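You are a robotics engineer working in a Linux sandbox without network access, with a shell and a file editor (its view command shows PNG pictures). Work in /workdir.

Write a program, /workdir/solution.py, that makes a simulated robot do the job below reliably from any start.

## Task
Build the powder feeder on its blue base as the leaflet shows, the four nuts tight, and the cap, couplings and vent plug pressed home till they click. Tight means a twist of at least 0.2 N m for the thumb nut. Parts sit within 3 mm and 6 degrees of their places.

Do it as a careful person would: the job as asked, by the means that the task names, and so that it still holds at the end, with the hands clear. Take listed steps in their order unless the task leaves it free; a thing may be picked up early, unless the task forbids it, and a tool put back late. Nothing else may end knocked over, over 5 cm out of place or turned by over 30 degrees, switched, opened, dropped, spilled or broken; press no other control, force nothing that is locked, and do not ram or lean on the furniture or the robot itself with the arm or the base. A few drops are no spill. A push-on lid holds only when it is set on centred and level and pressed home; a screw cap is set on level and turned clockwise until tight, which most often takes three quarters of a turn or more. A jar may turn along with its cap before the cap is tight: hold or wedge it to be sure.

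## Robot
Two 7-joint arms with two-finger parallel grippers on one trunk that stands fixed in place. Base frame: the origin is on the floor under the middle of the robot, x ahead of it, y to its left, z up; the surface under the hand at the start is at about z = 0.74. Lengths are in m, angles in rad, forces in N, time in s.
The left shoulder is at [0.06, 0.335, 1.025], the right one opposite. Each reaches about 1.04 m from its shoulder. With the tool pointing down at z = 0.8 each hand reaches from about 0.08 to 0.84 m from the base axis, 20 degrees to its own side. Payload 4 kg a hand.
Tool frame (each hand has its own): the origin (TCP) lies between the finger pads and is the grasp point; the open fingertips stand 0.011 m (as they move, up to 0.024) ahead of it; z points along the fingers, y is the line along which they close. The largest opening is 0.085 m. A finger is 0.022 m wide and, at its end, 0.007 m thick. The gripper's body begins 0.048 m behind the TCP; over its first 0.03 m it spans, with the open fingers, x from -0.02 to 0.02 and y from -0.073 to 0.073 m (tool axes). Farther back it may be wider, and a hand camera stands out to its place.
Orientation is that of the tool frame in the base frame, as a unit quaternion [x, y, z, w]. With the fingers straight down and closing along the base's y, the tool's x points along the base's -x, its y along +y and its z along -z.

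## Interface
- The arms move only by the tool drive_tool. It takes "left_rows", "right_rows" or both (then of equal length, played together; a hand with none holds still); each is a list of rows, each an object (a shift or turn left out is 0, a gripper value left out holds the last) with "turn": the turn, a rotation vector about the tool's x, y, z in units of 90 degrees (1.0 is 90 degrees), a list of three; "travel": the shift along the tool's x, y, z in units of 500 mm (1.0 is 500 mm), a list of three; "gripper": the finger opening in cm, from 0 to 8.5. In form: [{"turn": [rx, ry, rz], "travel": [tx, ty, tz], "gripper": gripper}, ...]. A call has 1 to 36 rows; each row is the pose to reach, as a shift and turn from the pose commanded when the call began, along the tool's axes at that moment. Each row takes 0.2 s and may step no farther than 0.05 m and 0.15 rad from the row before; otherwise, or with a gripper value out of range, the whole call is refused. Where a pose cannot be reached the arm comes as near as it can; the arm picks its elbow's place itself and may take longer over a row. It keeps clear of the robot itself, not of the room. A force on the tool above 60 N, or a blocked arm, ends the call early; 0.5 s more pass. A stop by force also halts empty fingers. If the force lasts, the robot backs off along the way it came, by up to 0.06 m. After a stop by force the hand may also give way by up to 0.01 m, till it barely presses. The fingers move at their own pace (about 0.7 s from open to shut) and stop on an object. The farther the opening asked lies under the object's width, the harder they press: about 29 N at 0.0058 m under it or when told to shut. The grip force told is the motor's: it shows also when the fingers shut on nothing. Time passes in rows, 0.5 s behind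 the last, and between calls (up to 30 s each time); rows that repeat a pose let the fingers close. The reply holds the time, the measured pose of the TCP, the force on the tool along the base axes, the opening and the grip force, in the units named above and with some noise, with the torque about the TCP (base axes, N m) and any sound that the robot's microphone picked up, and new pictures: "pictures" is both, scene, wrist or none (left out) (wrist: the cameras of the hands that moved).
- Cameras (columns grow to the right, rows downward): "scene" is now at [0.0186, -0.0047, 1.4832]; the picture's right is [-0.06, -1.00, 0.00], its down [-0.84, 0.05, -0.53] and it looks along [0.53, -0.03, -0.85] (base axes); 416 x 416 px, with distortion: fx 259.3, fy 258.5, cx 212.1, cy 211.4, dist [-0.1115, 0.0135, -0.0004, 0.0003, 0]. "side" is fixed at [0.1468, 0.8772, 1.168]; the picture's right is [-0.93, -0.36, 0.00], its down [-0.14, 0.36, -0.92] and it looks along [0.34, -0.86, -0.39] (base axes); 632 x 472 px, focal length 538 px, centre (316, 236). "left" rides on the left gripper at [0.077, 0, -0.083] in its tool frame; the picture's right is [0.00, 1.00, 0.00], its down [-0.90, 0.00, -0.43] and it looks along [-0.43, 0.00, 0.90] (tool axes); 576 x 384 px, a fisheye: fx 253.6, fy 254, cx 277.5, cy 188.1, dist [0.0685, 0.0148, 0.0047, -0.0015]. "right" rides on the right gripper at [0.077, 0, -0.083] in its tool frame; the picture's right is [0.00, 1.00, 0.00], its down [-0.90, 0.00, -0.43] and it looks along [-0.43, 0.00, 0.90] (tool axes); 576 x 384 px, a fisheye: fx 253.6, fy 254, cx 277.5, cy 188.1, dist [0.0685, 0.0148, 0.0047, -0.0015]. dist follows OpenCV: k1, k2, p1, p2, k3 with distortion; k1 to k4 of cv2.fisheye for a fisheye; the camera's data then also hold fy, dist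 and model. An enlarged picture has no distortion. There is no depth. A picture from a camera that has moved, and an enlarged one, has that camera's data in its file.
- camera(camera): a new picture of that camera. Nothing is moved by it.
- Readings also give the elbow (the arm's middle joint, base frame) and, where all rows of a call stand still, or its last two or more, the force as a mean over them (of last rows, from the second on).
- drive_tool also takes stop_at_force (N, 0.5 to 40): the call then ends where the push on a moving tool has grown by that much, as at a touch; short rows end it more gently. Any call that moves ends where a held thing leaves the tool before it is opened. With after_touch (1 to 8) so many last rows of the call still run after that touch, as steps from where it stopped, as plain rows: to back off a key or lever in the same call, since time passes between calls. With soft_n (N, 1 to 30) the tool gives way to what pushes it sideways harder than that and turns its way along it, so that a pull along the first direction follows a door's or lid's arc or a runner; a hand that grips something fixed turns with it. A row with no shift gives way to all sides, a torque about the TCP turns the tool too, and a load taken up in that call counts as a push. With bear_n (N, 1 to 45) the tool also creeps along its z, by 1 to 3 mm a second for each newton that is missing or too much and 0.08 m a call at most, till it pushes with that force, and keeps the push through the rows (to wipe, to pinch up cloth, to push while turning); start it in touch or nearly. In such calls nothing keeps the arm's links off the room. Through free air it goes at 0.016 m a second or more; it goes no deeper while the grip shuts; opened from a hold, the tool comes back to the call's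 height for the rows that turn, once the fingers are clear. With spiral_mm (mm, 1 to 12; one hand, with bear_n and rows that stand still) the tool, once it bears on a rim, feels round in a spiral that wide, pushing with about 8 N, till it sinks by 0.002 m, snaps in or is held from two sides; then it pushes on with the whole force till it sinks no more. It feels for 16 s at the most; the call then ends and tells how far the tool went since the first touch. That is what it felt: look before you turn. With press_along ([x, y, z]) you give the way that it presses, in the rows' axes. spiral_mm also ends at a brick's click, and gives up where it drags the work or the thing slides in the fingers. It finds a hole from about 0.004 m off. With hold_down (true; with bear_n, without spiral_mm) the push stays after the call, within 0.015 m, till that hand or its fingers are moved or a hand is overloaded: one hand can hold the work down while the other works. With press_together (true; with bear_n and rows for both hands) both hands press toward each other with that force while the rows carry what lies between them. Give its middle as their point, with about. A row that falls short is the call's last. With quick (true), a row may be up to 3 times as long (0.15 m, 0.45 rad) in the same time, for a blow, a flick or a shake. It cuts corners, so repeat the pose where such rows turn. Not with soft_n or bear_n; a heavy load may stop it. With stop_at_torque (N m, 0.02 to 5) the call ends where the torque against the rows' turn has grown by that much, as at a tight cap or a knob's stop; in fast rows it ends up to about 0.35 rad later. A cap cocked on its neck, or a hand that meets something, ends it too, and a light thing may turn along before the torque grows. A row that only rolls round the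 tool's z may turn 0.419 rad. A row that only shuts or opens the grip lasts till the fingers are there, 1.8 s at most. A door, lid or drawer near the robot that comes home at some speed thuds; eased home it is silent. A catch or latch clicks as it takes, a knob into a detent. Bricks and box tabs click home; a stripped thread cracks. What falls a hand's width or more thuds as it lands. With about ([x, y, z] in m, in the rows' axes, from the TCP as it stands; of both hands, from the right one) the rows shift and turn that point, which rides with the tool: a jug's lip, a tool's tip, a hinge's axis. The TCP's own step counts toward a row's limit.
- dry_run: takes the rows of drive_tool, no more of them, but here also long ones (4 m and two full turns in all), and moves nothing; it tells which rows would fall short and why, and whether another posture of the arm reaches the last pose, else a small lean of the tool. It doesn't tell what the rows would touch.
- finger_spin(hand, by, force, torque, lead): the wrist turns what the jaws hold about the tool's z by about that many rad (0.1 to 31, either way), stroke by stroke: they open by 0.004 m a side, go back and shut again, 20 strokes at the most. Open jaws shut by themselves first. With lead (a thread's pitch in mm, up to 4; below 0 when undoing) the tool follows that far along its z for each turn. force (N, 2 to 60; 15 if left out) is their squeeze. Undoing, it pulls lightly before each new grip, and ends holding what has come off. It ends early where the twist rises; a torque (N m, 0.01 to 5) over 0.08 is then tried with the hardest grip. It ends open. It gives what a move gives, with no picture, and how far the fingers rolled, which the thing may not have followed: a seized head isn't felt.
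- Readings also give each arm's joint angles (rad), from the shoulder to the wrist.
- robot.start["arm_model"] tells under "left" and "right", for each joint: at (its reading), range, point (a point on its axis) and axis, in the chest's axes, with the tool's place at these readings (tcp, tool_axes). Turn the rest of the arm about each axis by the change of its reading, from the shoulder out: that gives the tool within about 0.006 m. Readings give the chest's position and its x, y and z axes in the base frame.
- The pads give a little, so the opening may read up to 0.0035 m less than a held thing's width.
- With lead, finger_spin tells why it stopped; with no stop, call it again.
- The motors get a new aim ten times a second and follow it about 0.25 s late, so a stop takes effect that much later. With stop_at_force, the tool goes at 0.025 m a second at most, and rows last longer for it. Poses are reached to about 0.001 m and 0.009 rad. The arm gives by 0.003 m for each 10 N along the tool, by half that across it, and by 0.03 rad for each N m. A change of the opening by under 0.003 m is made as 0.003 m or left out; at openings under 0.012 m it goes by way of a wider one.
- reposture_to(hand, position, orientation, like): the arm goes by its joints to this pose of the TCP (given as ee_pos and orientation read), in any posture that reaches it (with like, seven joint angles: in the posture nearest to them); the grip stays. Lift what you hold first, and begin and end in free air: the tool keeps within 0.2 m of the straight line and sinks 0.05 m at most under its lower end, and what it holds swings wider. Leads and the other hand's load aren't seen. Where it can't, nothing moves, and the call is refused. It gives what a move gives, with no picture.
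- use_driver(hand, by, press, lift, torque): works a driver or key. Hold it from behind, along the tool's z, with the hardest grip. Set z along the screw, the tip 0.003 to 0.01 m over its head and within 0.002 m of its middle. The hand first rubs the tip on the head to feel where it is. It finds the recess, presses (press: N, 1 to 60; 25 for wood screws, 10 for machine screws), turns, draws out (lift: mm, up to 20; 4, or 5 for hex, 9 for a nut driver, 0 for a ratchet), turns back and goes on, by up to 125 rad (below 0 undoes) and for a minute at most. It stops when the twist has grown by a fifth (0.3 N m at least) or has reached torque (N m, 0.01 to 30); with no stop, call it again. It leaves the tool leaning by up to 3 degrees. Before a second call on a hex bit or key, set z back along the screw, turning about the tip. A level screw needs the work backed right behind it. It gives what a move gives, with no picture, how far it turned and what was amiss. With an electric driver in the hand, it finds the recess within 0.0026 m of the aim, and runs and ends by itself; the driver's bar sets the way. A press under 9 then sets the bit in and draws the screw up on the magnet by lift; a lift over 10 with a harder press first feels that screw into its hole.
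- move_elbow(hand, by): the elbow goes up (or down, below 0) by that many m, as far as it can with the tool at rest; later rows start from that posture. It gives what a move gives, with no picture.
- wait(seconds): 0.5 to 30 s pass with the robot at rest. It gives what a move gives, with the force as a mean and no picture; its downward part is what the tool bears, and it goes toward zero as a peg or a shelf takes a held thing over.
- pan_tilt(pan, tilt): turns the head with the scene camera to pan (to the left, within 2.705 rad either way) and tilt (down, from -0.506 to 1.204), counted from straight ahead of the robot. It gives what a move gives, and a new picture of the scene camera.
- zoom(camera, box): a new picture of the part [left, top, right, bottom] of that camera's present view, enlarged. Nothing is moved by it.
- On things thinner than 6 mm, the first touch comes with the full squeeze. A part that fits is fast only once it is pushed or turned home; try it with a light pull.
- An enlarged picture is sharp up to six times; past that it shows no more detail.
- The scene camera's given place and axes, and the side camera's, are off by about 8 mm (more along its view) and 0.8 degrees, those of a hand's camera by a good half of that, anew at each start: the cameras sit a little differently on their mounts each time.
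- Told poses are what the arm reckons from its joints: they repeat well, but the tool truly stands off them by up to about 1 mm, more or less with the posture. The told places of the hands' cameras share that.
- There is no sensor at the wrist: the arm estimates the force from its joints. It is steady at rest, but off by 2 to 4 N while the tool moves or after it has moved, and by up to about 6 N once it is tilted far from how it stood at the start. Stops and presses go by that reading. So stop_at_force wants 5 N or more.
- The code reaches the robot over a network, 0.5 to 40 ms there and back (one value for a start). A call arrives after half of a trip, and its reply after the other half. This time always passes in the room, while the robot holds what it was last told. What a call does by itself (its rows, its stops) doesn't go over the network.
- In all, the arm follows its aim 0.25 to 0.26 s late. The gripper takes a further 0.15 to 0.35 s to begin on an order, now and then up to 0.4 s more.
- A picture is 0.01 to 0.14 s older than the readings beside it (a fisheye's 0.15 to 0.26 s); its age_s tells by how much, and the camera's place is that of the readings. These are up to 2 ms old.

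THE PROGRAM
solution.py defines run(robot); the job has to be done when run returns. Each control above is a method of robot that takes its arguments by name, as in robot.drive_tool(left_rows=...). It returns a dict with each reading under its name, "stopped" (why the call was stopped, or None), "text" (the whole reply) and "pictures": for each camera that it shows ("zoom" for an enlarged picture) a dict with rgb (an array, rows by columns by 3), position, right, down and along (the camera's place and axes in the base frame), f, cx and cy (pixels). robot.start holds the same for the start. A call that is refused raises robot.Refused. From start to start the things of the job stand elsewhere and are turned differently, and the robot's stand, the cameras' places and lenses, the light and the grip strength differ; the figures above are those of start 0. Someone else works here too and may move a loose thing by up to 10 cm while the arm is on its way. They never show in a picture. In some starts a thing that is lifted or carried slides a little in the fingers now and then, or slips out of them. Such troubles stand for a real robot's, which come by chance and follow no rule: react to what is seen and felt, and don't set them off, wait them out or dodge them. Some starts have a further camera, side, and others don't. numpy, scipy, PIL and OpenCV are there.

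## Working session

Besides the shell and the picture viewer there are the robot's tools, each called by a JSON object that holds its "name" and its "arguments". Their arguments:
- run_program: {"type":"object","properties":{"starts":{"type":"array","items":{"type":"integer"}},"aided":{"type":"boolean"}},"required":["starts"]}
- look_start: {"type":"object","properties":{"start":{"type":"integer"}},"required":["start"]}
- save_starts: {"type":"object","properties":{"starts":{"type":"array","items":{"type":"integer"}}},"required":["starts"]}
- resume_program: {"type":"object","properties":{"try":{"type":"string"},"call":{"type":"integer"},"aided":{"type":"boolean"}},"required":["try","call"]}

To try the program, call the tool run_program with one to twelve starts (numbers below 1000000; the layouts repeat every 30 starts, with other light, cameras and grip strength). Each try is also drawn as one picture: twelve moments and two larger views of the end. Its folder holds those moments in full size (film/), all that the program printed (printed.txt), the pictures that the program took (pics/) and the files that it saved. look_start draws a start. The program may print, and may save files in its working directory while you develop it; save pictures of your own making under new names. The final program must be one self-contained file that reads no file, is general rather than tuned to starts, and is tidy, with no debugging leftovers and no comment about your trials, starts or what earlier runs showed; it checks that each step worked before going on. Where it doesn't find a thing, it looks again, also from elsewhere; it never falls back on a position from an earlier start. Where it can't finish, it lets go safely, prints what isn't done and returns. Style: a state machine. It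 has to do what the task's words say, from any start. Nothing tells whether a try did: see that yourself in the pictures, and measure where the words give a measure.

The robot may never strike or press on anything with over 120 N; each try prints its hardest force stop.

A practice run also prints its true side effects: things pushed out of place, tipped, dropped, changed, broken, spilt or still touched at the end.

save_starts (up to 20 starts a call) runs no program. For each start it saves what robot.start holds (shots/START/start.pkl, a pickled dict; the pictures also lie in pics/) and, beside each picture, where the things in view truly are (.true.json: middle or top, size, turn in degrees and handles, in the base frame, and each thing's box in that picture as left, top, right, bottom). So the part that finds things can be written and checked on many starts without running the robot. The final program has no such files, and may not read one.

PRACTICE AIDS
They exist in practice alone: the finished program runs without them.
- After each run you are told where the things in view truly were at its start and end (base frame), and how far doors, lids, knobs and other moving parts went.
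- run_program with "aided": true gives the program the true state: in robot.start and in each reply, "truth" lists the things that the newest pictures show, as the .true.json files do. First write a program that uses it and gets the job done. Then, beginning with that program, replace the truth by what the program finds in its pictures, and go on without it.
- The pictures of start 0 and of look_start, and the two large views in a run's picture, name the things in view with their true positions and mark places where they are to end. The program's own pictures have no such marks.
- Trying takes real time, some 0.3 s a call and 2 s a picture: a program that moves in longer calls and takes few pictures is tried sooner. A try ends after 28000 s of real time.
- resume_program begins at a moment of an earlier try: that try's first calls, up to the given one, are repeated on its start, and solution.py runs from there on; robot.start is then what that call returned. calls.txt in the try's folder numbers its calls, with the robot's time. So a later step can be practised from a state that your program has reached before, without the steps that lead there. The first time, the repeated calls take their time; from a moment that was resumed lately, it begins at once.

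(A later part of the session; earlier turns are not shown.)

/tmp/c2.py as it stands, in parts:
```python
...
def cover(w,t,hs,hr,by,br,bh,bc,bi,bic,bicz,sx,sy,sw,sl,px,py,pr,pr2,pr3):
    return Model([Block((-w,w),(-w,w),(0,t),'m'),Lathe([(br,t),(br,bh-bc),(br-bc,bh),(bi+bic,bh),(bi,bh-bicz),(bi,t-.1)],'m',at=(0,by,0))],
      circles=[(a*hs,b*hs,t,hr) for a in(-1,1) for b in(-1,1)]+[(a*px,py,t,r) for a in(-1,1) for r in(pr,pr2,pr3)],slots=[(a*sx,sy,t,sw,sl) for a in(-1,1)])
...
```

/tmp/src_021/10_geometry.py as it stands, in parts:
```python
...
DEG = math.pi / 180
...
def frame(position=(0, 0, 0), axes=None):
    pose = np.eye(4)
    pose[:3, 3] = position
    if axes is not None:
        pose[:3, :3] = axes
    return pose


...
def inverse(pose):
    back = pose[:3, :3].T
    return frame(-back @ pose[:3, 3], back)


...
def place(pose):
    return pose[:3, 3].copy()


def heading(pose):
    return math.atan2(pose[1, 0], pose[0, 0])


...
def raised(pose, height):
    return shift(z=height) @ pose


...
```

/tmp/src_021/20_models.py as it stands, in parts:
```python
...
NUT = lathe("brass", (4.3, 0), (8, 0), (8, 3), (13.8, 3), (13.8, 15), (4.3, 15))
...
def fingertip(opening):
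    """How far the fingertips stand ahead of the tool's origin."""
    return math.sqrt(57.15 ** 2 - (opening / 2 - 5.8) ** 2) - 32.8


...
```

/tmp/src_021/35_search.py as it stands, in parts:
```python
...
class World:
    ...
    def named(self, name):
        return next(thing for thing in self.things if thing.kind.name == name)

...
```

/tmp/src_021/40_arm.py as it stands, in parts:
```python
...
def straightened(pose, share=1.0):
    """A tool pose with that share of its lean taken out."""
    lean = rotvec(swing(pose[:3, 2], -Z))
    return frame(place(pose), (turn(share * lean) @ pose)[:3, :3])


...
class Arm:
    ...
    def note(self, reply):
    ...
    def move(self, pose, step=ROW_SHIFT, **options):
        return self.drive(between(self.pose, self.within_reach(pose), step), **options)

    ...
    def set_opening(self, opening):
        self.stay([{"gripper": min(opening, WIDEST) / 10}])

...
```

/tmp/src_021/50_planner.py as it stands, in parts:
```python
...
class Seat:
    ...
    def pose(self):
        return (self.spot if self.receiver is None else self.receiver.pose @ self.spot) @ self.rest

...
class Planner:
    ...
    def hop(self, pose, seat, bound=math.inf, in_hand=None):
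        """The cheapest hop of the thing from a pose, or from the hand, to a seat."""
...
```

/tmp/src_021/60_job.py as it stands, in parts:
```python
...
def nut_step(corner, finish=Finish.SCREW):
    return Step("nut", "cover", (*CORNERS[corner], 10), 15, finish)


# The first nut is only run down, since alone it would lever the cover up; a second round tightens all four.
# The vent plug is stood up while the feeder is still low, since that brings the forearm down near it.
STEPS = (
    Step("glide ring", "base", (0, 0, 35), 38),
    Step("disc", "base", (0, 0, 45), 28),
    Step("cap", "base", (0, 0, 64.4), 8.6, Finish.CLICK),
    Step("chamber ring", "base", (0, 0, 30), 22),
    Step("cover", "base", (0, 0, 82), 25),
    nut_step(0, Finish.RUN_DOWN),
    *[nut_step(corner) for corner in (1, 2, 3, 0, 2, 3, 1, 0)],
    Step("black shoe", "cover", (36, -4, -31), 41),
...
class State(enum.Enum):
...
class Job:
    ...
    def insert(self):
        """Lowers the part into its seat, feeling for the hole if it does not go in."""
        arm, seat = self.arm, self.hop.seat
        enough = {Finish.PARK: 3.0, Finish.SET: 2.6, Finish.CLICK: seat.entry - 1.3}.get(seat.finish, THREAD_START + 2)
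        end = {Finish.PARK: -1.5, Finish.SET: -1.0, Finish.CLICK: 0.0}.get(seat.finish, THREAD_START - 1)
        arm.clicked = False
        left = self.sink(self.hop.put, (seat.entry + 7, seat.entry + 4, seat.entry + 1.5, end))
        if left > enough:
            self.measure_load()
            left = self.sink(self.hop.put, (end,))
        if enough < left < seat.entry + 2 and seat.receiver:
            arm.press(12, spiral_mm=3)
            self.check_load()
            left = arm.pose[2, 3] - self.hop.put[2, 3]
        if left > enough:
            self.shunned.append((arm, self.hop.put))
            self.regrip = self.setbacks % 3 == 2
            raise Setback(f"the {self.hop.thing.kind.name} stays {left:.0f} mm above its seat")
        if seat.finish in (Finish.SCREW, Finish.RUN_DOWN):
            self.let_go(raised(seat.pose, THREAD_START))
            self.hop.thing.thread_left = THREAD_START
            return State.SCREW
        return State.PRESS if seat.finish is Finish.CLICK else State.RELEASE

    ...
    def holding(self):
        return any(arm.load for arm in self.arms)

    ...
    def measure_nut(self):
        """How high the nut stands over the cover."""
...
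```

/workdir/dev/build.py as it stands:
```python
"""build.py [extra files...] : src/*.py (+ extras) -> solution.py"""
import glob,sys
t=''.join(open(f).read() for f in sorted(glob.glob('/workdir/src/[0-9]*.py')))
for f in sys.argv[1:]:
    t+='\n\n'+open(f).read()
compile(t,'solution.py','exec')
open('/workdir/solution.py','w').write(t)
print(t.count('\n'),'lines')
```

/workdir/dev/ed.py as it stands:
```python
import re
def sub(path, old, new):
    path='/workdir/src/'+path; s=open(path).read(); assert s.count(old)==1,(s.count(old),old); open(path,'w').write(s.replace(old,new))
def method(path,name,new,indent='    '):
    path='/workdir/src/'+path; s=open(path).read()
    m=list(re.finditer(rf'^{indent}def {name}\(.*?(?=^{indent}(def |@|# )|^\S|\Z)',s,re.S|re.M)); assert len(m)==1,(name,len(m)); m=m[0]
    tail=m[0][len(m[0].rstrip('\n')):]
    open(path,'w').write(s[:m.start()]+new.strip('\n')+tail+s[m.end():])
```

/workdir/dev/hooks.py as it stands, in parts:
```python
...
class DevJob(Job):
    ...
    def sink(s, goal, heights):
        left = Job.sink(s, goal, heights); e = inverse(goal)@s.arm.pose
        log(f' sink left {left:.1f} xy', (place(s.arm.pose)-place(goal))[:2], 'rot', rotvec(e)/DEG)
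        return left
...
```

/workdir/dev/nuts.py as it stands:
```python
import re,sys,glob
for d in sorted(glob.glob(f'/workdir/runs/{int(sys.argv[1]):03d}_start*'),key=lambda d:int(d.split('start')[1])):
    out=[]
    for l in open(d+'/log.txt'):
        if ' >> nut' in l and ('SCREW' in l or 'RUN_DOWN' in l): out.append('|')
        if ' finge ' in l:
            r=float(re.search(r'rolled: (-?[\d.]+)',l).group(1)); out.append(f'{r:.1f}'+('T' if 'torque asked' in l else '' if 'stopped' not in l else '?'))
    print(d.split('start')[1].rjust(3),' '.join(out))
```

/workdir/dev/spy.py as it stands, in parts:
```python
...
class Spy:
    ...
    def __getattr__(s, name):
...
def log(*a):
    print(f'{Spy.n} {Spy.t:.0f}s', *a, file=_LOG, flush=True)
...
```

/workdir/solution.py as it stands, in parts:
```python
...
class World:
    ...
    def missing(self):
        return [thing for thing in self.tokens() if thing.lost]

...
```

```bash
cd /workdir
cat > dev/probe.py <<'E'
SRC='/workdir/runs/021_start27'
def tz(job):
    a=job.arm; r=job.robot.wait(seconds=0.5); a.note(r)
    t=np.array(r[a.side+'_ft_torque'])
    nuts=[th for th in r.get('truth') or [] if 'nut' in th['name'] and np.linalg.norm(1000*np.array(th['centre'][:2])-place(a.pose)[:2])<15]
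    return t[2], (nuts[0].get('yaw') if nuts else None), np.array(r[a.side+'_wrist_force'])
def probe(job, limit=0.55, n=24, sign=1):
    arm,nut=job.arm,job.hop.thing
    job.measure_nut()
    tip = Z * (3.5 + fingertip(2 * NUT.high[0]))
    job.sink(frame(place(nut.pose) + tip, straightened(arm.pose)[:3, :3]), (0,))
    t_open,_,_=tz(job)
    arm.set_opening(0); t0,y0,_=tz(job); p0=arm.pose
    log('PROBE', place(nut.pose), f't_open {t_open:.3f} t0 {t0:.3f} yaw0 {y0}')
    for k in range(1,n+1):
        job.robot.drive_tool(**{arm.side+'_rows':[{'turn':[0,0,sign*0.04/(np.pi/2)]}]})
        t,y,f=tz(job)
        log(f'PROBE  roll {heading(inverse(p0)@arm.pose)/DEG:.1f} torque {t-t0:.3f} yaw {y} F {f}')
        if abs(t-t0)>limit: break
    arm.set_opening(40); t,y,f=tz(job); log(f'PROBE open torque {t-t0:.3f} yaw {y}')
    return State.RELEASE
def prepare(job, start):
    w=job.world
    P,w.extent,w.leaflet=pickle.load(open(SRC+'/world.pkl','rb'))
    for i,t in enumerate(w.things): t.pose,t.lost=P[i],False
    M=pickle.load(open(SRC+'/mounts.pkl','rb'))
    for a in job.arms: a.mount,a.wood,a.camera_offset=M[a.side]; a.mount_support=1
    for s in STEPS[:9]:
        t=next(t for t in w.things if t.kind.name==s.part and not t.fitted); t.pose=w.named(s.receiver).pose@frame(s.spot); t.fitted=True
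    job.unchecked=[]; job.surveyed=True
    a=min(job.arms,key=lambda a:np.linalg.norm(place(a.pose)-place(w.cover.pose))); a.move(raised(a.pose,40))
    job.survey=lambda: State.CHOOSE
    plan(job)
def plan(job):
    job.steps=[nut_step(c) for c in (2,3,1,0,2,3,1,0)]
    job.screw=lambda: probe(job)
E
python dev/build.py dev/spy.py dev/hooks.py dev/probe.py; sed -n 500,510p runs/021_start27/calls.txt | cut -c1-150
```

```text
2630 lines
500 1351.2 s wait
501 1351.2 s zoom
502 1351.2 s zoom
503 1351.5 s zoom
504 1351.5 s zoom
505 1354.4 s drive_tool
506 1367.0 s finger_spin
507 1368.0 s wait
508 1368.0 s zoom
509 1368.0 s zoom
510 1369.5 s drive_tool
```

{"name": "resume_program", "arguments": {"try": "021_start27", "call": 506, "aided": true}}

```text
start 27: the program ran to its end; ended at 1789 s after 468 calls; force stops 0; side effects: none; picture: runs/022_start27/film.png
truly, at the start (base frame, m): feeder drive base middle [0.492, 0.07, 0.793], turned -175.0 degrees; glide ring middle [0.526, 0.493, 0.745], turned -46.0 degrees; metering disc middle [0.256, 0.432, 0.749], turned 157.0 degrees; chamber ring middle [0.546, 0.234, 0.766], turned -99.0 degrees; chamber cover middle [0.329, 0.255, 0.756], turned -66.0 degrees; white spreader shoe middle [0.265, -0.114, 0.767], turned 15.0 degrees; black suction shoe middle [0.658, -0.171, 0.767], turned -137.0 degrees; hopper funnel middle [0.27, -0.356, 0.768], turned -94.0 degrees; stirrer cone middle [0.321, 0.061, 0.776], turned 162.0 degrees; sight tube middle [0.515, 0.416, 0.768], turned 76.0 degrees; powder sieve middle [0.332, -0.098, 0.75], turned 138.0 degrees; hopper lid middle [0.272, -0.191, 0.75], turned 92.0 degrees; red hub cap middle [0.6, -0.22, 0.747], turned 37.0 degrees;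 thumb nut middle [0.574, -0.065, 0.747], turned -160.0 degrees; thumb nut middle [0.359, -0.03, 0.747], turned -11.0 degrees; thumb nut middle [0.485, -0.38, 0.747], turned -91.0 degrees
truly, at the end (base frame, m): feeder drive base middle [0.492, 0.07, 0.793], turned -175.0 degrees; glide ring middle [0.509, 0.071, 0.78], turned -161.0 degrees; metering disc middle [0.509, 0.071, 0.794], turned 95.0 degrees; chamber ring middle [0.51, 0.071, 0.796], turned -80.0 degrees; chamber cover middle [0.509, 0.071, 0.838], turned -175.0 degrees; white spreader shoe middle [0.265, -0.114, 0.767], turned 15.0 degrees; black suction shoe middle [0.658, -0.171, 0.767], turned -137.0 degrees; hopper funnel middle [0.27, -0.356, 0.768], turned -94.0 degrees; stirrer cone middle [0.321, 0.061, 0.776], turned 162.0 degrees; sight tube middle [0.515, 0.416, 0.768], turned 76.0 degrees; powder sieve middle [0.332, -0.098, 0.75], turned 138.0 degrees; hopper lid middle [0.272, -0.191, 0.75], turned 92.0 degrees; red hub cap middle [0.51, 0.071, 0.812], turned 73.0 degrees; thumb nut middle [0.559, 0.13, 0.839], turned -143.0 degrees; thumb nut middle [0.46, 0.013, 0.839], turned -31.0 degrees; thumb nut middle [0.451, 0.12, 0.839], turned -72.0 degrees
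The feeder is built.
```

```bash
cd /workdir; grep PROBE runs/022_start27/log.txt | cut -d' ' -f3- | sed 's/PROBE//; s/  */ /g' | cut -c1-100
```

```text
 [451.16 120.75 831.85] t_open 0.080 t0 0.320 yaw0 -67.0
 roll 2.2 torque -0.140 yaw -67.0 F [1.7 0. 0.9]
 roll 4.4 torque -0.460 yaw -67.0 F [ 1.7 0.4 -0.2]
 roll 7.0 torque -0.440 yaw -67.0 F [ 1.2 -0.4 -0.9]
 roll 9.2 torque -0.390 yaw -67.0 F [0.9 0.1 0.5]
 roll 11.3 torque -0.300 yaw -67.0 F [1.8 0.3 0.4]
 roll 13.5 torque -0.440 yaw -67.0 F [ 1.8 -1.1 0.8]
 roll 15.7 torque 0.010 yaw -68.0 F [ 0.9 -0.2 0.3]
 roll 17.8 torque -0.370 yaw -68.0 F [ 0.8 -0.2 0.3]
 roll 20.4 torque -0.220 yaw -68.0 F [0.6 0.5 1.9]
 roll 22.8 torque 0.000 yaw -68.0 F [1.4 0.3 1. ]
 roll 24.8 torque -0.090 yaw -69.0 F [ 1.7 -0.2 0.5]
 roll 27.4 torque -0.380 yaw -69.0 F [ 1.1 -0.8 -0.6]
 roll 29.4 torque -0.240 yaw -69.0 F [ 1.5 -0.4 -0.1]
 roll 31.9 torque -0.180 yaw -69.0 F [1.3 0.6 0.2]
 roll 34.4 torque -0.150 yaw -69.0 F [ 2. -0.8 0.5]
 roll 36.6 torque -0.380 yaw -69.0 F [ 0.8 0. -0.5]
 roll 39.1 torque -0.450 yaw -69.0 F [ 0.4 -0.8 1.5]
 roll 41.2 torque -0.100 yaw -69.0 F [1.3 0.7 1.3]
 roll 43.2 torque -0.090 yaw -69.0 F [1.2 1.7 0.8]
 roll 45.3 torque -0.230 yaw -69.0 F [0.6 0.8 1.7]
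 roll 47.9 torque -0.170 yaw -69.0 F [ 1.3 -0.9 0.2]
 roll 50.0 torque 0.070 yaw -69.0 F [1.4 0.6 0.5]
 roll 52.1 torque -0.280 yaw -70.0 F [1.1 0.9 2.2]
 roll 54.9 torque 0.010 yaw -70.0 F [ 1.4 1.2 -0.1]
 open torque -0.260 yaw -70.0
 [567.8 22.08 831.72] t_open 0.040 t0 0.130 yaw0 None
 roll 1.9 torque 0.060 yaw None F [1.6 1.2 0.1]
 roll 4.2 torque -0.070 yaw None F [ 1.5 -0.9 0.2]
 roll 6.7 torque -0.170 yaw None F [ 0.6 -0.3 0.2]
 roll 9.2 torque -0.220 yaw None F [ 1.2 -0.1 0.8]
 roll 11.3 torque -0.010 yaw None F [ 1. -0.8 -0.8]
 roll 13.8 torque -0.020 yaw None F [ 1.6 -0.2 -0.3]
 roll 15.6 torque 0.290 yaw None F [ 2.2 0.4 -0.7]
 roll 18.0 torque 0.160 yaw None F [ 2.8 -0.1 0.6]
 roll 19.9 torque 0.130 yaw None F [ 2.3 -0.6 -0.1]
 roll 22.4 torque 0.100 yaw None F [ 1.1 -0.3 1.1]
 roll 24.7 torque 0.270 yaw None F [1.7 0.8 0.6]
 roll 26.8 torque 0.230 yaw None F [1.4 0.5 0.2]
 roll 29.4 torque -0.020 yaw None F [ 0.7 0.8 -0.1]
 roll 31.8 torque -0.050 yaw None F [0.8 0.5 0.8]
 roll 34.1 torque 0.050 yaw None F [ 1.8 -0.7 0. ]
 roll 36.4 torque 0.040 yaw None F [ 0.9 -0.2 -0.2]
 roll 38.5 torque -0.040 yaw None F [ 1.5 0.9 -1.1]
 roll 40.9 torque -0.070 yaw None F [ 0.4 0.3 -1.4]
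 roll 43.2 torque -0.210 yaw None F [-0.1 -1.5 0.2]
 roll 45.8 torque 0.040 yaw None F [ 1.9 0.5 -0.3]
 roll 48.0 torque -0.240 yaw None F [1.9 0.1 0. ]
 roll 50.6 torque -0.270 yaw None F [ 1.5 0.5 -0.7]
 roll 52.4 torque -0.200 yaw None F [0.9 0.3 0.4]
 roll 54.6 torque 0.030 yaw None F [ 2.9 -0.8 -0.1]
 open torque -0.240 yaw None
 [460.24 13.16 831.57] t_open 0.050 t0 0.190 yaw0 -31.0
 roll 2.0 torque -0.150 yaw -31.0 F [ 2.9 -0.1 0.3]
 roll 4.2 torque -0.180 yaw -31.0 F [ 3. -0.4 -0.8]
 roll 6.7 torque 0.030 yaw -31.0 F [ 1.9 0. -0.4]
 roll 9.0 torque -0.070 yaw -31.0 F [ 1.9 0.5 -0.1]
 roll 11.4 torque -0.100 yaw -31.0 F [0.8 0.5 0.2]
 roll 13.7 torque -0.270 yaw -31.0 F [ 1.6 0.8 -0.5]
 roll 16.3 torque -0.480 yaw -31.0 F [0.3 0.3 0.5]
 roll 18.4 torque -0.050 yaw -31.0 F [1.4 0. 0.4]
 roll 20.3 torque -0.380 yaw -31.0 F [0.8 0.5 0.5]
 roll 22.6 torque 0.130 yaw -31.0 F [ 2.7 -1. 0. ]
 roll 24.8 torque 0.370 yaw -31.0 F [ 1.3 0.6 -0.1]
 roll 27.0 torque 0.010 yaw -31.0 F [0.9 0.6 0. ]
 roll 29.3 torque -0.130 yaw -31.0 F [ 1.3 0.2 -0.3]
 roll 31.5 torque 0.170 yaw -31.0 F [ 1.5 0.2 -0.9]
 roll 34.2 torque -0.310 yaw -31.0 F [ 1.4 0.4 -0.3]
 roll 36.5 torque -0.200 yaw -31.0 F [ 1.2 0.3 -0.2]
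 roll 39.1 torque 0.020 yaw -31.0 F [ 1. 0.3 -1.4]
 roll 41.1 torque -0.390 yaw -31.0 F [2. 1.3 0.3]
 roll 43.7 torque 0.000 yaw -31.0 F [1.2 0. 0.1]
 roll 46.1 torque -0.160 yaw -31.0 F [2.7 0.1 0.4]
 roll 48.0 torque -0.180 yaw -31.0 F [ 0.3 3.3 -1.1]
 roll 50.3 torque -0.050 yaw -31.0 F [ 1.1 0.6 -0.6]
 roll 52.2 torque 0.210 yaw -31.0 F [ 1.6 -0.2 -0.2]
 roll 54.5 torque 0.320 yaw -31.0 F [ 2.3 -0.3 -0.5]
 open torque -0.050 yaw -31.0
 [558.9 129.72 832.08] t_open 0.080 t0 0.200 yaw0 -138.0
 roll 2.2 torque 0.340 yaw -139.0 F [ 2.9 -0.4 -0.3]
 roll 4.5 torque -0.060 yaw -139.0 F [0. 1.1 1.3]
 roll 6.9 torque -0.010 yaw -139.0 F [1. 0.2 0.2]
 roll 9.1 torque -0.120 yaw -139.0 F [ 1.9 -0.1 -0.3]
 roll 11.5 torque -0.040 yaw -139.0 F [ 1.2 0.3 -0.4]
 roll 13.9 torque -0.270 yaw -139.0 F [ 0.7 -0.1 0.5]
 roll 16.1 torque -0.250 yaw -139.0 F [2. 0.6 0.4]
 roll 18.6 torque -0.140 yaw -139.0 F [ 1.3 -0.7 -0.8]
 roll 21.0 torque -0.390 yaw -139.0 F [ 1.3 -0.1 -0.2]
 roll 22.9 torque 0.060 yaw -139.0 F [1.9 1. 0.8]
 roll 25.3 torque 0.080 yaw -140.0 F [ 1.9 -0.2 0.2]
 roll 27.2 torque 0.010 yaw -140.0 F [0.2 0.3 0.9]
 roll 29.7 torque 0.050 yaw -141.0 F [1.2 0.3 0.2]
 roll 31.7 torque 0.010 yaw -142.0 F [ 1.3 1.2 -1.2]
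 roll 34.2 torque 0.020 yaw -142.0 F [ 2.3 0.3 -1. ]
 roll 36.8 torque 0.040 yaw -143.0 F [0.9 1.2 0.1]
 roll 38.8 torque -0.140 yaw -143.0 F [0.3 1.1 0.5]
 roll 41.1 torque -0.120 yaw -143.0 F [0.9 2.5 0.8]
 roll 43.5 torque -0.230 yaw -143.0 F [ 0. -1.7 -0.4]
 roll 45.9 torque 0.030 yaw -143.0 F [ 2.2 -0.7 -1. ]
 roll 48.1 torque -0.210 yaw -143.0 F [ 0.4 0.2 -2.9]
 roll 50.7 torque -0.150 yaw -143.0 F [ 2. 0.5 -0.7]
 roll 52.8 torque -0.190 yaw -143.0 F [ 2.7 -0.6 -0.3]
 roll 55.3 torque -0.110 yaw -143.0 F [ 1.7 -1.4 -1.1]
 open torque -0.170 yaw -143.0
 [451.16 120.75 831.74] t_open 0.020 t0 -0.060 yaw0 -70.0
 roll 2.0 torque -0.110 yaw -70.0 F [2.2 1.4 0.4]
 roll 4.3 torque -0.040 yaw -70.0 F [ 1.5 -0.3 0.7]
 roll 6.9 torque 0.140 yaw -70.0 F [1.6 0.1 0.7]
 roll 9.2 torque -0.260 yaw -70.0 F [ 1.9 -0.9 0.3]
 roll 11.5 torque -0.220 yaw -70.0 F [ 1.3 -1.4 -0.4]
 roll 13.6 torque 0.070 yaw -70.0 F [ 1.2 -0.4 0.8]
 roll 15.4 torque 0.280 yaw -70.0 F [ 1.9 -1.1 -0.8]
 roll 18.0 torque 0.100 yaw -70.0 F [-0.1 0.3 0.3]
 roll 20.0 torque 0.260 yaw -70.0 F [ 0.6 -0.9 -0.1]
 roll 22.3 torque 0.090 yaw -71.0 F [ 0.8 0.4 -0.2]
 roll 24.8 torque 0.490 yaw -71.0 F [1.8 0.5 0.7]
 roll 27.1 torque 0.180 yaw -71.0 F [ 1.7 -0.3 -0.3]
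 roll 29.4 torque -0.040 yaw -71.0 F [-0.3 0.8 -0.4]
 roll 31.6 torque 0.160 yaw -71.0 F [ 1.3 -1.2 -1.3]
 roll 34.0 torque 0.060 yaw -71.0 F [0.9 0.3 0.9]
 roll 36.5 torque 0.170 yaw -71.0 F [ 2.1 1.2 -1. ]
 roll 38.8 torque -0.090 yaw -71.0 F [1.3 0.3 0.4]
 roll 41.2 torque 0.120 yaw -71.0 F [ 3.1 0. -0.9]
 roll 43.5 torque -0.040 yaw -71.0 F [ 1.3 -0.4 -0.2]
 roll 45.3 torque 0.130 yaw -71.0 F [ 2.4 -0.4 -0.5]
 roll 47.5 torque 0.270 yaw -71.0 F [ 1.7 1. -0.2]
 roll 50.0 torque 0.520 yaw -71.0 F [ 2.1 -0.2 -0.1]
 roll 52.1 torque 0.230 yaw -72.0 F [ 1.9 0.8 -0.2]
 roll 54.4 torque 0.330 yaw -72.0 F [ 2. -0.1 0.4]
 open torque 0.150 yaw -72.0
 [567.71 22.16 831.51] t_open 0.140 t0 0.250 yaw0 None
 roll 2.2 torque 0.010 yaw None F [0.4 0.1 0.6]
 roll 4.7 torque 0.040 yaw None F [ 2.4 -0.9 -0.9]
 roll 6.8 torque -0.170 yaw None F [ 2.2 -1.8 0.7]
 roll 9.2 torque -0.070 yaw None F [2. 0.2 0. ]
 roll 11.6 torque -0.270 yaw None F [ 1.3 1.2 -0.2]
 roll 14.0 torque -0.220 yaw None F [ 2.5 -1.1 0.1]
 roll 16.2 torque -0.040 yaw None F [2.2 0. 0.5]
 roll 18.6 torque -0.310 yaw None F [ 0.8 0.9 -0.6]
 roll 21.0 torque -0.370 yaw None F [ 1.8 0.7 -0.5]
 roll 23.1 torque -0.180 yaw None F [1.7 1.3 0.8]
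 roll 25.3 torque -0.300 yaw None F [ 0.6 0.5 -0.2]
 roll 27.3 torque -0.210 yaw None F [ 1.9 0.3 -1.3]
 roll 29.4 torque 0.190 yaw None F [ 2.6 -1.1 -0.8]
 roll 31.8 torque 0.180 yaw None F [ 3. 0.2 -0.1]
 roll 34.2 torque -0.080 yaw None F [-0.6 -0.9 0.6]
 roll 36.5 torque -0.150 yaw None F [-0.7 0.2 -0.8]
 roll 38.8 torque -0.030 yaw None F [ 1.2 -0.7 -1.7]
 roll 41.1 torque 0.000 yaw None F [ 1.2 -0.9 -1.6]
 roll 43.5 torque -0.220 yaw None F [-0.1 0.4 -0.7]
 roll 46.2 torque -0.200 yaw None F [ 1. 0.3 -0.4]
 roll 48.2 torque -0.370 yaw None F [ 1.2 0.5 -0.6]
 roll 50.9 torque -0.200 yaw None F [0.5 0.6 1.1]
 roll 53.3 torque -0.330 yaw None F [ 1.5 0.7 -0.6]
 roll 55.1 torque 0.030 yaw None F [ 2.3 0. -1. ]
 open torque -0.090 yaw None
 [460.04 13.33 831.65] t_open 0.110 t0 0.400 yaw0 -31.0
 roll 2.5 torque -0.230 yaw -31.0 F [ 0.7 0.2 -0.9]
 roll 4.6 torque -0.320 yaw -31.0 F [ 1. -0.7 -0.3]
 roll 7.0 torque -0.170 yaw -31.0 F [ 1.3 -1.7 -0.4]
 roll 9.5 torque 0.020 yaw -31.0 F [1. 0.5 0.5]
 roll 11.8 torque -0.550 yaw -31.0 F [ 1. 0.1 -0.3]
 roll 13.9 torque -0.430 yaw -31.0 F [ 1.6 -0.9 -0.4]
 roll 16.7 torque -0.270 yaw -31.0 F [ 2.1 0.4 -0.5]
 roll 18.5 torque -0.350 yaw -31.0 F [ 0.9 0. -0.2]
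 roll 20.6 torque -0.320 yaw -31.0 F [ 0.9 0.8 -1.1]
 roll 22.7 torque -0.200 yaw -31.0 F [ 0.5 0.5 -1.8]
 roll 25.0 torque -0.360 yaw -31.0 F [ 1.6 0.6 -2. ]
 roll 27.1 torque -0.270 yaw -31.0 F [ 1.6 -0.2 -0.8]
 roll 29.7 torque -0.030 yaw -31.0 F [0.9 0.8 1. ]
 roll 31.8 torque -0.350 yaw -31.0 F [0.6 0.8 1.3]
 roll 34.5 torque -0.030 yaw -31.0 F [ 1.2 0.2 -0.6]
 roll 36.5 torque -0.260 yaw -31.0 F [ 1.9 0. -0.6]
 roll 39.1 torque -0.190 yaw -31.0 F [ 2.5 -0.4 -1.5]
 roll 41.7 torque -0.360 yaw -31.0 F [ 1.3 1.7 -1.5]
 roll 43.8 torque -0.320 yaw -31.0 F [ 2.1 -0.3 0. ]
 roll 46.1 torque -0.760 yaw -31.0 F [ 1.6 0. -0.3]
 open torque -0.380 yaw -31.0
 [558.8 129.67 831.94] t_open 0.090 t0 0.010 yaw0 -143.0
 roll 2.0 torque 0.580 yaw -143.0 F [ 1.7 -0.2 -0.9]
 open torque 0.170 yaw -143.0
```

```bash
cd /workdir
cat > /tmp/ny.py <<'E'
import re,sys,glob,numpy as np
for d in sorted(glob.glob(f'/workdir/runs/{int(sys.argv[1]):03d}_start*'),key=lambda d:int(d.split('start')[1])):
    yaw={}; out=[]; n=0; ev=[]
    for l in open(d+'/log.txt'):
        if 'truth thumb' in l:
            v=np.array(l.split('[')[1].split(']')[0].split(),float)
            if 835<v[2]<843: ev.append(('t',v))
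        if ' finge ' in l:
            p=np.array(l.split('} [')[1].split(']')[0].split(),float); ev.append(('f',p,'torque asked' in l))
    # nuts by position
    pos=[]; 
    def idx(p):
        for i,q in enumerate(pos):
            if np.linalg.norm(q-p[:2])<10: return i
        pos.append(p[:2]); return len(pos)-1
    for e in ev:
        i=idx(e[1])
        if e[0]=='t':
            if i in yaw: out.append(f'{i}:{-((e[1][3]-yaw[i]+180)%360-180):.0f}')
            yaw[i]=e[1][3]
        else: out.append(f'[{i}{"T" if e[2] else ""}]')
    s=' '.join(out); k=[m.end() for m in re.finditer(r'T\]',s)][2]
    print(d.split('start')[1].rjust(3),s[k:], ' seen',sorted(yaw))
E
python /tmp/ny.py 21
```

```text
 24  2:-0 0:-19 [0T] 2:33 [2T] 3:22 [3T] [1T] 0:21 [0T]  seen [0, 2, 3]
 26  [0T] 2:51 [2T] 3:30 1:-0 [3T] [1T] [0T]  seen [1, 2, 3]
 27  0:-24 2:-2 [0T] 1:-0 2:55 [2T] [3T] [1T] 0:27 [0T]  seen [0, 1, 2]
 28  0:-8 [0T] [2T] 3:12 [3T] [1T] 0:19 [0T]  seen [0, 1, 3]
 29  2:-4 0:-19 [0] 0:13 [0T] 2:46 1:-0 [2T] [3T] [1T] 0:11 [0T]  seen [0, 1, 2]
 30  0:-23 [0T] [2T] 3:20 [3T] 1:-0 [1T] 0:25 [0T]  seen [0, 1, 3]
 39  0:-6 [0T] 2:28 [2T] [3T] [1T] 0:12 [0T]  seen [0, 1, 2]
 40  0:-7 [0T] [2T] 3:10 1:-0 [3T] [1T] 0:16 [0T]  seen [0, 1, 3]
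 43  0:-28 3:-2 [0] 1:-0 0:13 [0T] [2T] 3:21 [3T] [1T] 0:22 [0T]  seen [0, 1, 3]
 50  0:1 [0T] 2:50 [2T] [3T] [1T] 0:9 [0T] 1:-0  seen [0, 1, 2]
 52  0:-13 [0T] [2T] 3:11 1:-0 [3T] [1T] 0:14 [0T]  seen [0, 1, 3]
 81  [0T] 2:31 [2T] 1:-0 3:9 [3T] [1T] [0T]  seen [1, 2, 3]
```

```bash
cd /workdir; cat > dev/slips.sh <<'E'
#!/bin/bash
# slips.sh run : what follows each setback
for d in $(ls -d /workdir/runs/$(printf %03d $1)_start* | sort -t t -k3 -n); do
awk -v s=${d##*start} '/SETBACK/{print s": "$0; n=1; c=0; next} n&&/ truth /&&c<3{c++; print "      "$0} n&&(/ found /||/>> /||/ SEARCH /){print "      "$0} n&&/ VERIFY /{n=0}' $d/log.txt | sed -E 's/  +/ /2g; s/ cpu.*//; s/\|.*//' | cut -c1-120
done
E
chmod +x dev/slips.sh; dev/slips.sh 21 | head -170
```

```text
24: 613 1511s !!! SETBACK INSERT black shoe the black shoe stays 3 mm above its seat
      614 1512s truth black suction shoe [627. -64. 868. -95. 5.]
      614 1512s >> black shoe r PARK c3.4 hc0.2 w22 
      615 1518s truth black suction shoe [528. 141. 783. 15. 1.]
      618 1521s truth black suction shoe [528. 141. 776. 15. 1.]
      623 1526s >> black shoe r SET c0.6 hc0.0 w22 
26: 657 1500s !!! SETBACK ALIGN green coupling the green coupling slipped out of the fingers
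      658 1501s SEARCH green coupling
      665 1511s found green coupling 0.79 [ 464.61 -143.83 747.97] lean 90 yaw -94
      665 1511s >> green coupling r PARK c10.6 hc0.0 w16 
      686 1555s >> green coupling l PARK rack c5.4 hc0.8 w16 
      715 1602s >> green coupling l CLICK c0.9 hc0.0 w16 
26: 763 1686s !!! SETBACK ALIGN vent plug the vent plug slipped out of the fingers
      764 1688s SEARCH vent plug
      771 1697s found vent plug 0.63 [539.9 178.97 748.94] lean 90 yaw 166
      771 1697s >> vent plug r PARK rack c5.5 hc1.7 w18 
      804 1747s >> funnel r SET c0.6 hc0.1 w58 
      816 1763s truth hopper funnel [ 542. -347. 804. -17. 0.]
      817 1768s truth hopper funnel [568. 85. 902. -63. 0.]
      821 1771s truth hopper funnel [647. 154. 897. -63. 0.]
26: 929 1910s !!! SETBACK ALIGN lid the lid slipped out of the fingers
      930 1911s SEARCH lid
      936 1916s found lid 0.57 [542.3 56.68 750. ] lean 180 yaw -180
      936 1916s >> lid r PARK c9.0 hc0.9 w56 
      950 1956s truth hopper lid [ 541. 55. 785. -102. 180.]
      951 1962s truth hopper lid [ 418. 1. 786. -135. 90.]
      952 1964s truth hopper lid [ 417. 1. 1044. -135. 90.]
26: 954 1968s !!! SETBACK ALIGN lid the lid slipped out of the fingers
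      955 1970s SEARCH lid
      963 1981s found lid 0.63 [446.58 -17.75 750. ] lean 0 yaw 0
      963 1981s >> lid l SET c0.0 hc0.0 w56 
      975 1996s truth hopper lid [ 445. -18. 785. -114. 0.]
      976 2000s truth hopper lid [ 581. 196. 1007. -86. 0.]
      979 2003s truth hopper lid [648. 153. 972. -86. 0.]
28: 190 235s !!! SETBACK ALIGN chamber ring the chamber ring slipped out of the fingers
      191 236s SEARCH chamber ring
      197 239s found chamber ring 0.78 [672.23 210.53 766. ] lean 0 yaw 0
      197 239s >> chamber ring l SET c2.0 hc0.0 w5 
      211 256s truth chamber ring [671. 211. 801. 110. 0.]
      212 261s truth chamber ring [585. 95. 840. 37. 0.]
      216 265s truth chamber ring [519. 30. 824. 67. 0.]
      218 266s >> chamber ring l SET c2.0 hc0.0 w5 
28: 824 1769s !!! SETBACK ALIGN funnel the funnel slipped out of the fingers
      825 1770s truth hopper funnel [ 671. -482. 761. 130. 67.]
      825 1770s SEARCH funnel
      831 1773s found funnel 0.66 [ 671.27 -481.6 761.56] lean 67 yaw -100
      831 1773s >> funnel r SET c1.1 hc0.3 w58 
      843 1791s truth hopper funnel [ 671. -482. 796. 130. 67.]
      844 1797s truth hopper funnel [ 580. -159. 900. -87. 19.]
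30: 129 172s !!! SETBACK ALIGN disc the disc slipped out of the fingers
      130 173s SEARCH disc
      139 185s found disc 0.94 [332.87 382.05 749.5 ] lean 0 yaw 25
      139 185s >> disc l SET c0.5 hc0.1 w27 
      156 206s truth metering disc [ 333. 383. 785. -155. 0.]
      157 208s truth metering disc [ 332. 383. 749. -155. 0.]
30: 158 209s !!! SETBACK ALIGN disc the disc slipped out of the fingers
      159 210s SEARCH disc
      168 221s found disc 0.94 [332.34 382.82 749.5 ] lean 0 yaw 25
      168 221s >> disc l SET c0.5 hc0.1 w27 
      185 242s truth metering disc [ 332. 382. 785. -155. 0.]
      186 247s truth metering disc [ 337. -107. 877. -176. 9.]
      190 251s truth metering disc [ 400. -100. 837. -176. 0.]
30: 655 1536s !!! SETBACK PICK yellow coupling the yellow coupling slipped out of the fingers
      656 1538s SEARCH yellow coupling
      662 1540s found yellow coupling 0.58 [ 522.72 -271.81 769.95] lean 0 yaw 0
      662 1540s >> yellow coupling r CLICK c1.0 hc0.0 w16 
30: 899 1869s !!! SETBACK ALIGN sieve the sieve slipped out of the fingers
      900 1870s SEARCH sieve
      909 1880s found sieve 0.64 [ 453.3 -304.44 750. ] lean 0 yaw -0
      909 1880s >> sieve r SET c0.2 hc0.1 w52 
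      924 1904s truth powder sieve [ 454. -305. 785. -16. 0.]
      925 1908s truth powder sieve [ 354. -122. 1007. 3. 0.]
      928 1910s truth powder sieve [399. -70. 962. 3. 0.]
39: 268 338s !!! SETBACK PICK nut the fingers did not close on the nut
      269 340s >> nut r RUN_DOWN c0.0 hc0.0 w28 
39: 272 343s !!! SETBACK INSPECT nut the nut is not where it was
      273 345s >> nut l RUN_DOWN c0.1 hc0.0 w28 
      286 365s truth thumb nut [ 306. -143. 783. -50. 0.]
      287 368s truth thumb nut [404. 111. 912. -32. 0.]
      291 371s truth thumb nut [443. 44. 867. -31. 0.]
      314 522s >> nut r SCREW c1.0 hc0.0 w28 
      361 758s >> nut r PARK c2.8 hc0.1 w28 
      382 786s >> nut r SCREW c0.0 hc0.0 w28 
      427 1000s SEARCH nut
      433 1006s found nut 0.86 [ 601.26 -449.89 747.5 ] lean 0 yaw -0
      433 1006s >> nut r SCREW c0.0 hc0.0 w28 
      477 1220s >> nut r SCREW c0.0 hc0.0 w28 
      493 1266s >> nut r SCREW c0.0 hc0.0 w28 
      509 1293s >> nut r SCREW c0.0 hc0.0 w28 
      524 1320s >> nut r SCREW c0.0 hc0.0 w28 
      540 1343s >> nut r SCREW c0.0 hc0.0 w28 
      556 1368s >> black shoe r SET c0.6 hc0.0 w22 
43: 109 152s !!! SETBACK ALIGN glide ring the glide ring slipped out of the fingers
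      110 154s SEARCH glide ring
      137 186s found glide ring 0.77 [396.42 302.41 755. ] lean 0 yaw -0
      137 186s >> glide ring r SET c1.0 hc0.1 w44 
      152 212s truth glide ring [396. 303. 791. 17. 0.]
      153 216s truth glide ring [534. -79. 863. 56. 0.]
      154 217s truth glide ring [534. -79. 923. 56. 0.]
43: 219 294s !!! SETBACK ALIGN cap the cap slipped out of the fingers
      220 295s SEARCH cap
      226 298s found cap 0.66 [ 703.6 -192.07 748.94] lean 90 yaw -131
      226 298s >> cap r PARK c13.4 hc0.0 w18 
      235 338s truth red hub cap [ 703. -194. 750. -43. 88.]
      238 340s truth red hub cap [ 704. -194. 786. -43. 88.]
      239 345s truth red hub cap [ 446. -267. 768. 51. 93.]
      241 346s >> cap r PARK c0.0 hc0.0 w18 
      250 358s >> cap r PARK c11.2 hc1.9 w18 
      272 419s >> cap r CLICK c0.4 hc0.0 w18 
43: 878 1946s !!! SETBACK ALIGN funnel the funnel slipped out of the fingers
      879 1947s SEARCH funnel
      885 1949s found funnel 0.66 [661.95 -26.78 761.56] lean 67 yaw -104
      885 1949s >> funnel r SET c2.9 hc0.5 w58 
      898 1976s truth hopper funnel [661. -27. 794. -6. 65.]
      899 1980s truth hopper funnel [532. -77. 920. 23. 9.]
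      903 1983s truth hopper funnel [527. -22. 896. 23. 2.]
      905 1984s >> funnel r SET c0.3 hc0.5 w58 
50: 239 288s !!! SETBACK VERIFY cover the cover does not sit in its place
      240 290s >> cover l SET c0.0 hc0.0 w40 
      255 307s truth chamber cover [462. 147. 873. -83. 0.]
      256 309s truth chamber cover [423. 215. 920. -82. 0.]
      260 312s truth chamber cover [463. 146. 877. -83. 1.]
81: 95 126s !!! SETBACK ALIGN glide ring the glide ring slipped out of the fingers
      96 127s SEARCH glide ring
      102 129s found glide ring 0.75 [726.32 443.86 745. ] lean 0 yaw 0
      102 129s >> glide ring l SET c0.0 hc0.0 w44 
      114 142s truth glide ring [727. 444. 779. -92. 0.]
      115 147s truth glide ring [ 561. 26. 869. -109. 0.]
      119 151s truth glide ring [ 636. 9. 832. -109. 0.]
```

```bash
cd /workdir; python - <<'E'
exec(open('/workdir/dev/ed.py').read())
sub('60_job.py','(1, 2, 3, 0, 2, 3, 1, 0)','(1, 2, 3, 0, 2, 3, 1, 0, 2, 3)')
sub('60_job.py','Finish.SET: 2.6,','Finish.SET: 3.6,')
sub('60_job.py','a second round tightens all four.','further rounds tighten all four.')
E
cat > dev/drops.py <<'E'
# practice only: opens the fingers during carries, to test the recovery
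P_DROP=0.45
class Dropper(Spy):
    row=None
    def drive_tool(s, **kw):
        f=Spy.__getattr__(s,'drive_tool'); key=next(k for k in kw if k.endswith('_rows')); rows=kw[key]
        if Dropper.row is None or len(rows)<5 or len(kw)>1: return f(**kw)
        k=min(Dropper.row,len(rows)-4); Dropper.row=None
        rows=[dict(r) for r in rows[:k+4]]; rows[k]['gripper']=min(Dropper.width+12,85)/10
        r=f(**{key:rows}); log('DROP at row',k,1000*np.array(r[key[:-4]+'ee_pos']))
        s.robot.wait(seconds=1.0)
        return {**f(**{key:[{'gripper':0}]}),'stopped':'dropped'}
def prepare(job, start):
    rng=np.random.default_rng(start); spy=Dropper(job.robot.robot); job.robot=spy
    for a in job.arms: a.robot=spy
    job.steps=[s for i,s in enumerate(STEPS) if s.part!='nut' or i in (5,6,7,8)]
    pick,finish=job.pick,job.finish; count={}
    def my_pick():
        r=pick(); t=job.hop.thing
        if count.get(t,0)<(2 if t.kind.model.radius>45 else 1) and rng.random()<P_DROP:
            count[t]=count.get(t,0)+1; Dropper.row,Dropper.width=int(rng.integers(2,12)),job.hop.hold.width
        return r
    def my_screw():
        job.hop.thing.fitted=True; return State.RELEASE
    def my_finish():
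        if not job.steps or job.holding() or not job.surveyed: return finish()
        w=job.world; gone=[t for t in w.missing() if t.kind.grips] or [t for t in w.things if t.kind.name==job.steps[0].part and t.loose][:1]
        log('!!! GAVE UP', job.steps[0].part, 'gone', [t.kind.name for t in gone]); print('GAVE UP',job.steps[0].part)
        names={job.steps[0].part}
        if names & {'cover','chamber ring'} or any(t.fitted for t in gone): return finish()
        for t in gone:
            if t.lost: w.things.remove(t)
            if t.kind.name!='nut': names.add(t.kind.name)
        for s in job.steps:
            if s.receiver in names: names.add(s.part)
        job.steps=[s for s in job.steps if s.part not in names]
        job.setbacks=job.rounds=job.searches=0; job.shunned=[]
        return State.CHOOSE
    job.pick,job.screw,job.finish=my_pick,my_screw,my_finish
E
python dev/build.py dev/spy.py dev/hooks.py dev/drops.py; python -c "import ast;ast.parse(open('solution.py').read())"; ps aux | grep python | wc -l; rm -rf /tmp/src_023; cp -r src /tmp/src_023
```

```text
2633 lines
2
```

```bash
cd /workdir; sed -i 's/if Dropper.row is None or len(rows)<5/if Dropper.row is None or not Dropper.job.holding() or len(rows)<5/; s/    rng=np.random.default_rng(start); spy/    Dropper.job=job; rng=np.random.default_rng(start); spy/; s/        r=pick(); t=job.hop.thing/        Dropper.row=None; r=pick(); t=job.hop.thing/' dev/drops.py; python dev/build.py dev/spy.py dev/hooks.py dev/drops.py
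```

```text
2633 lines
```

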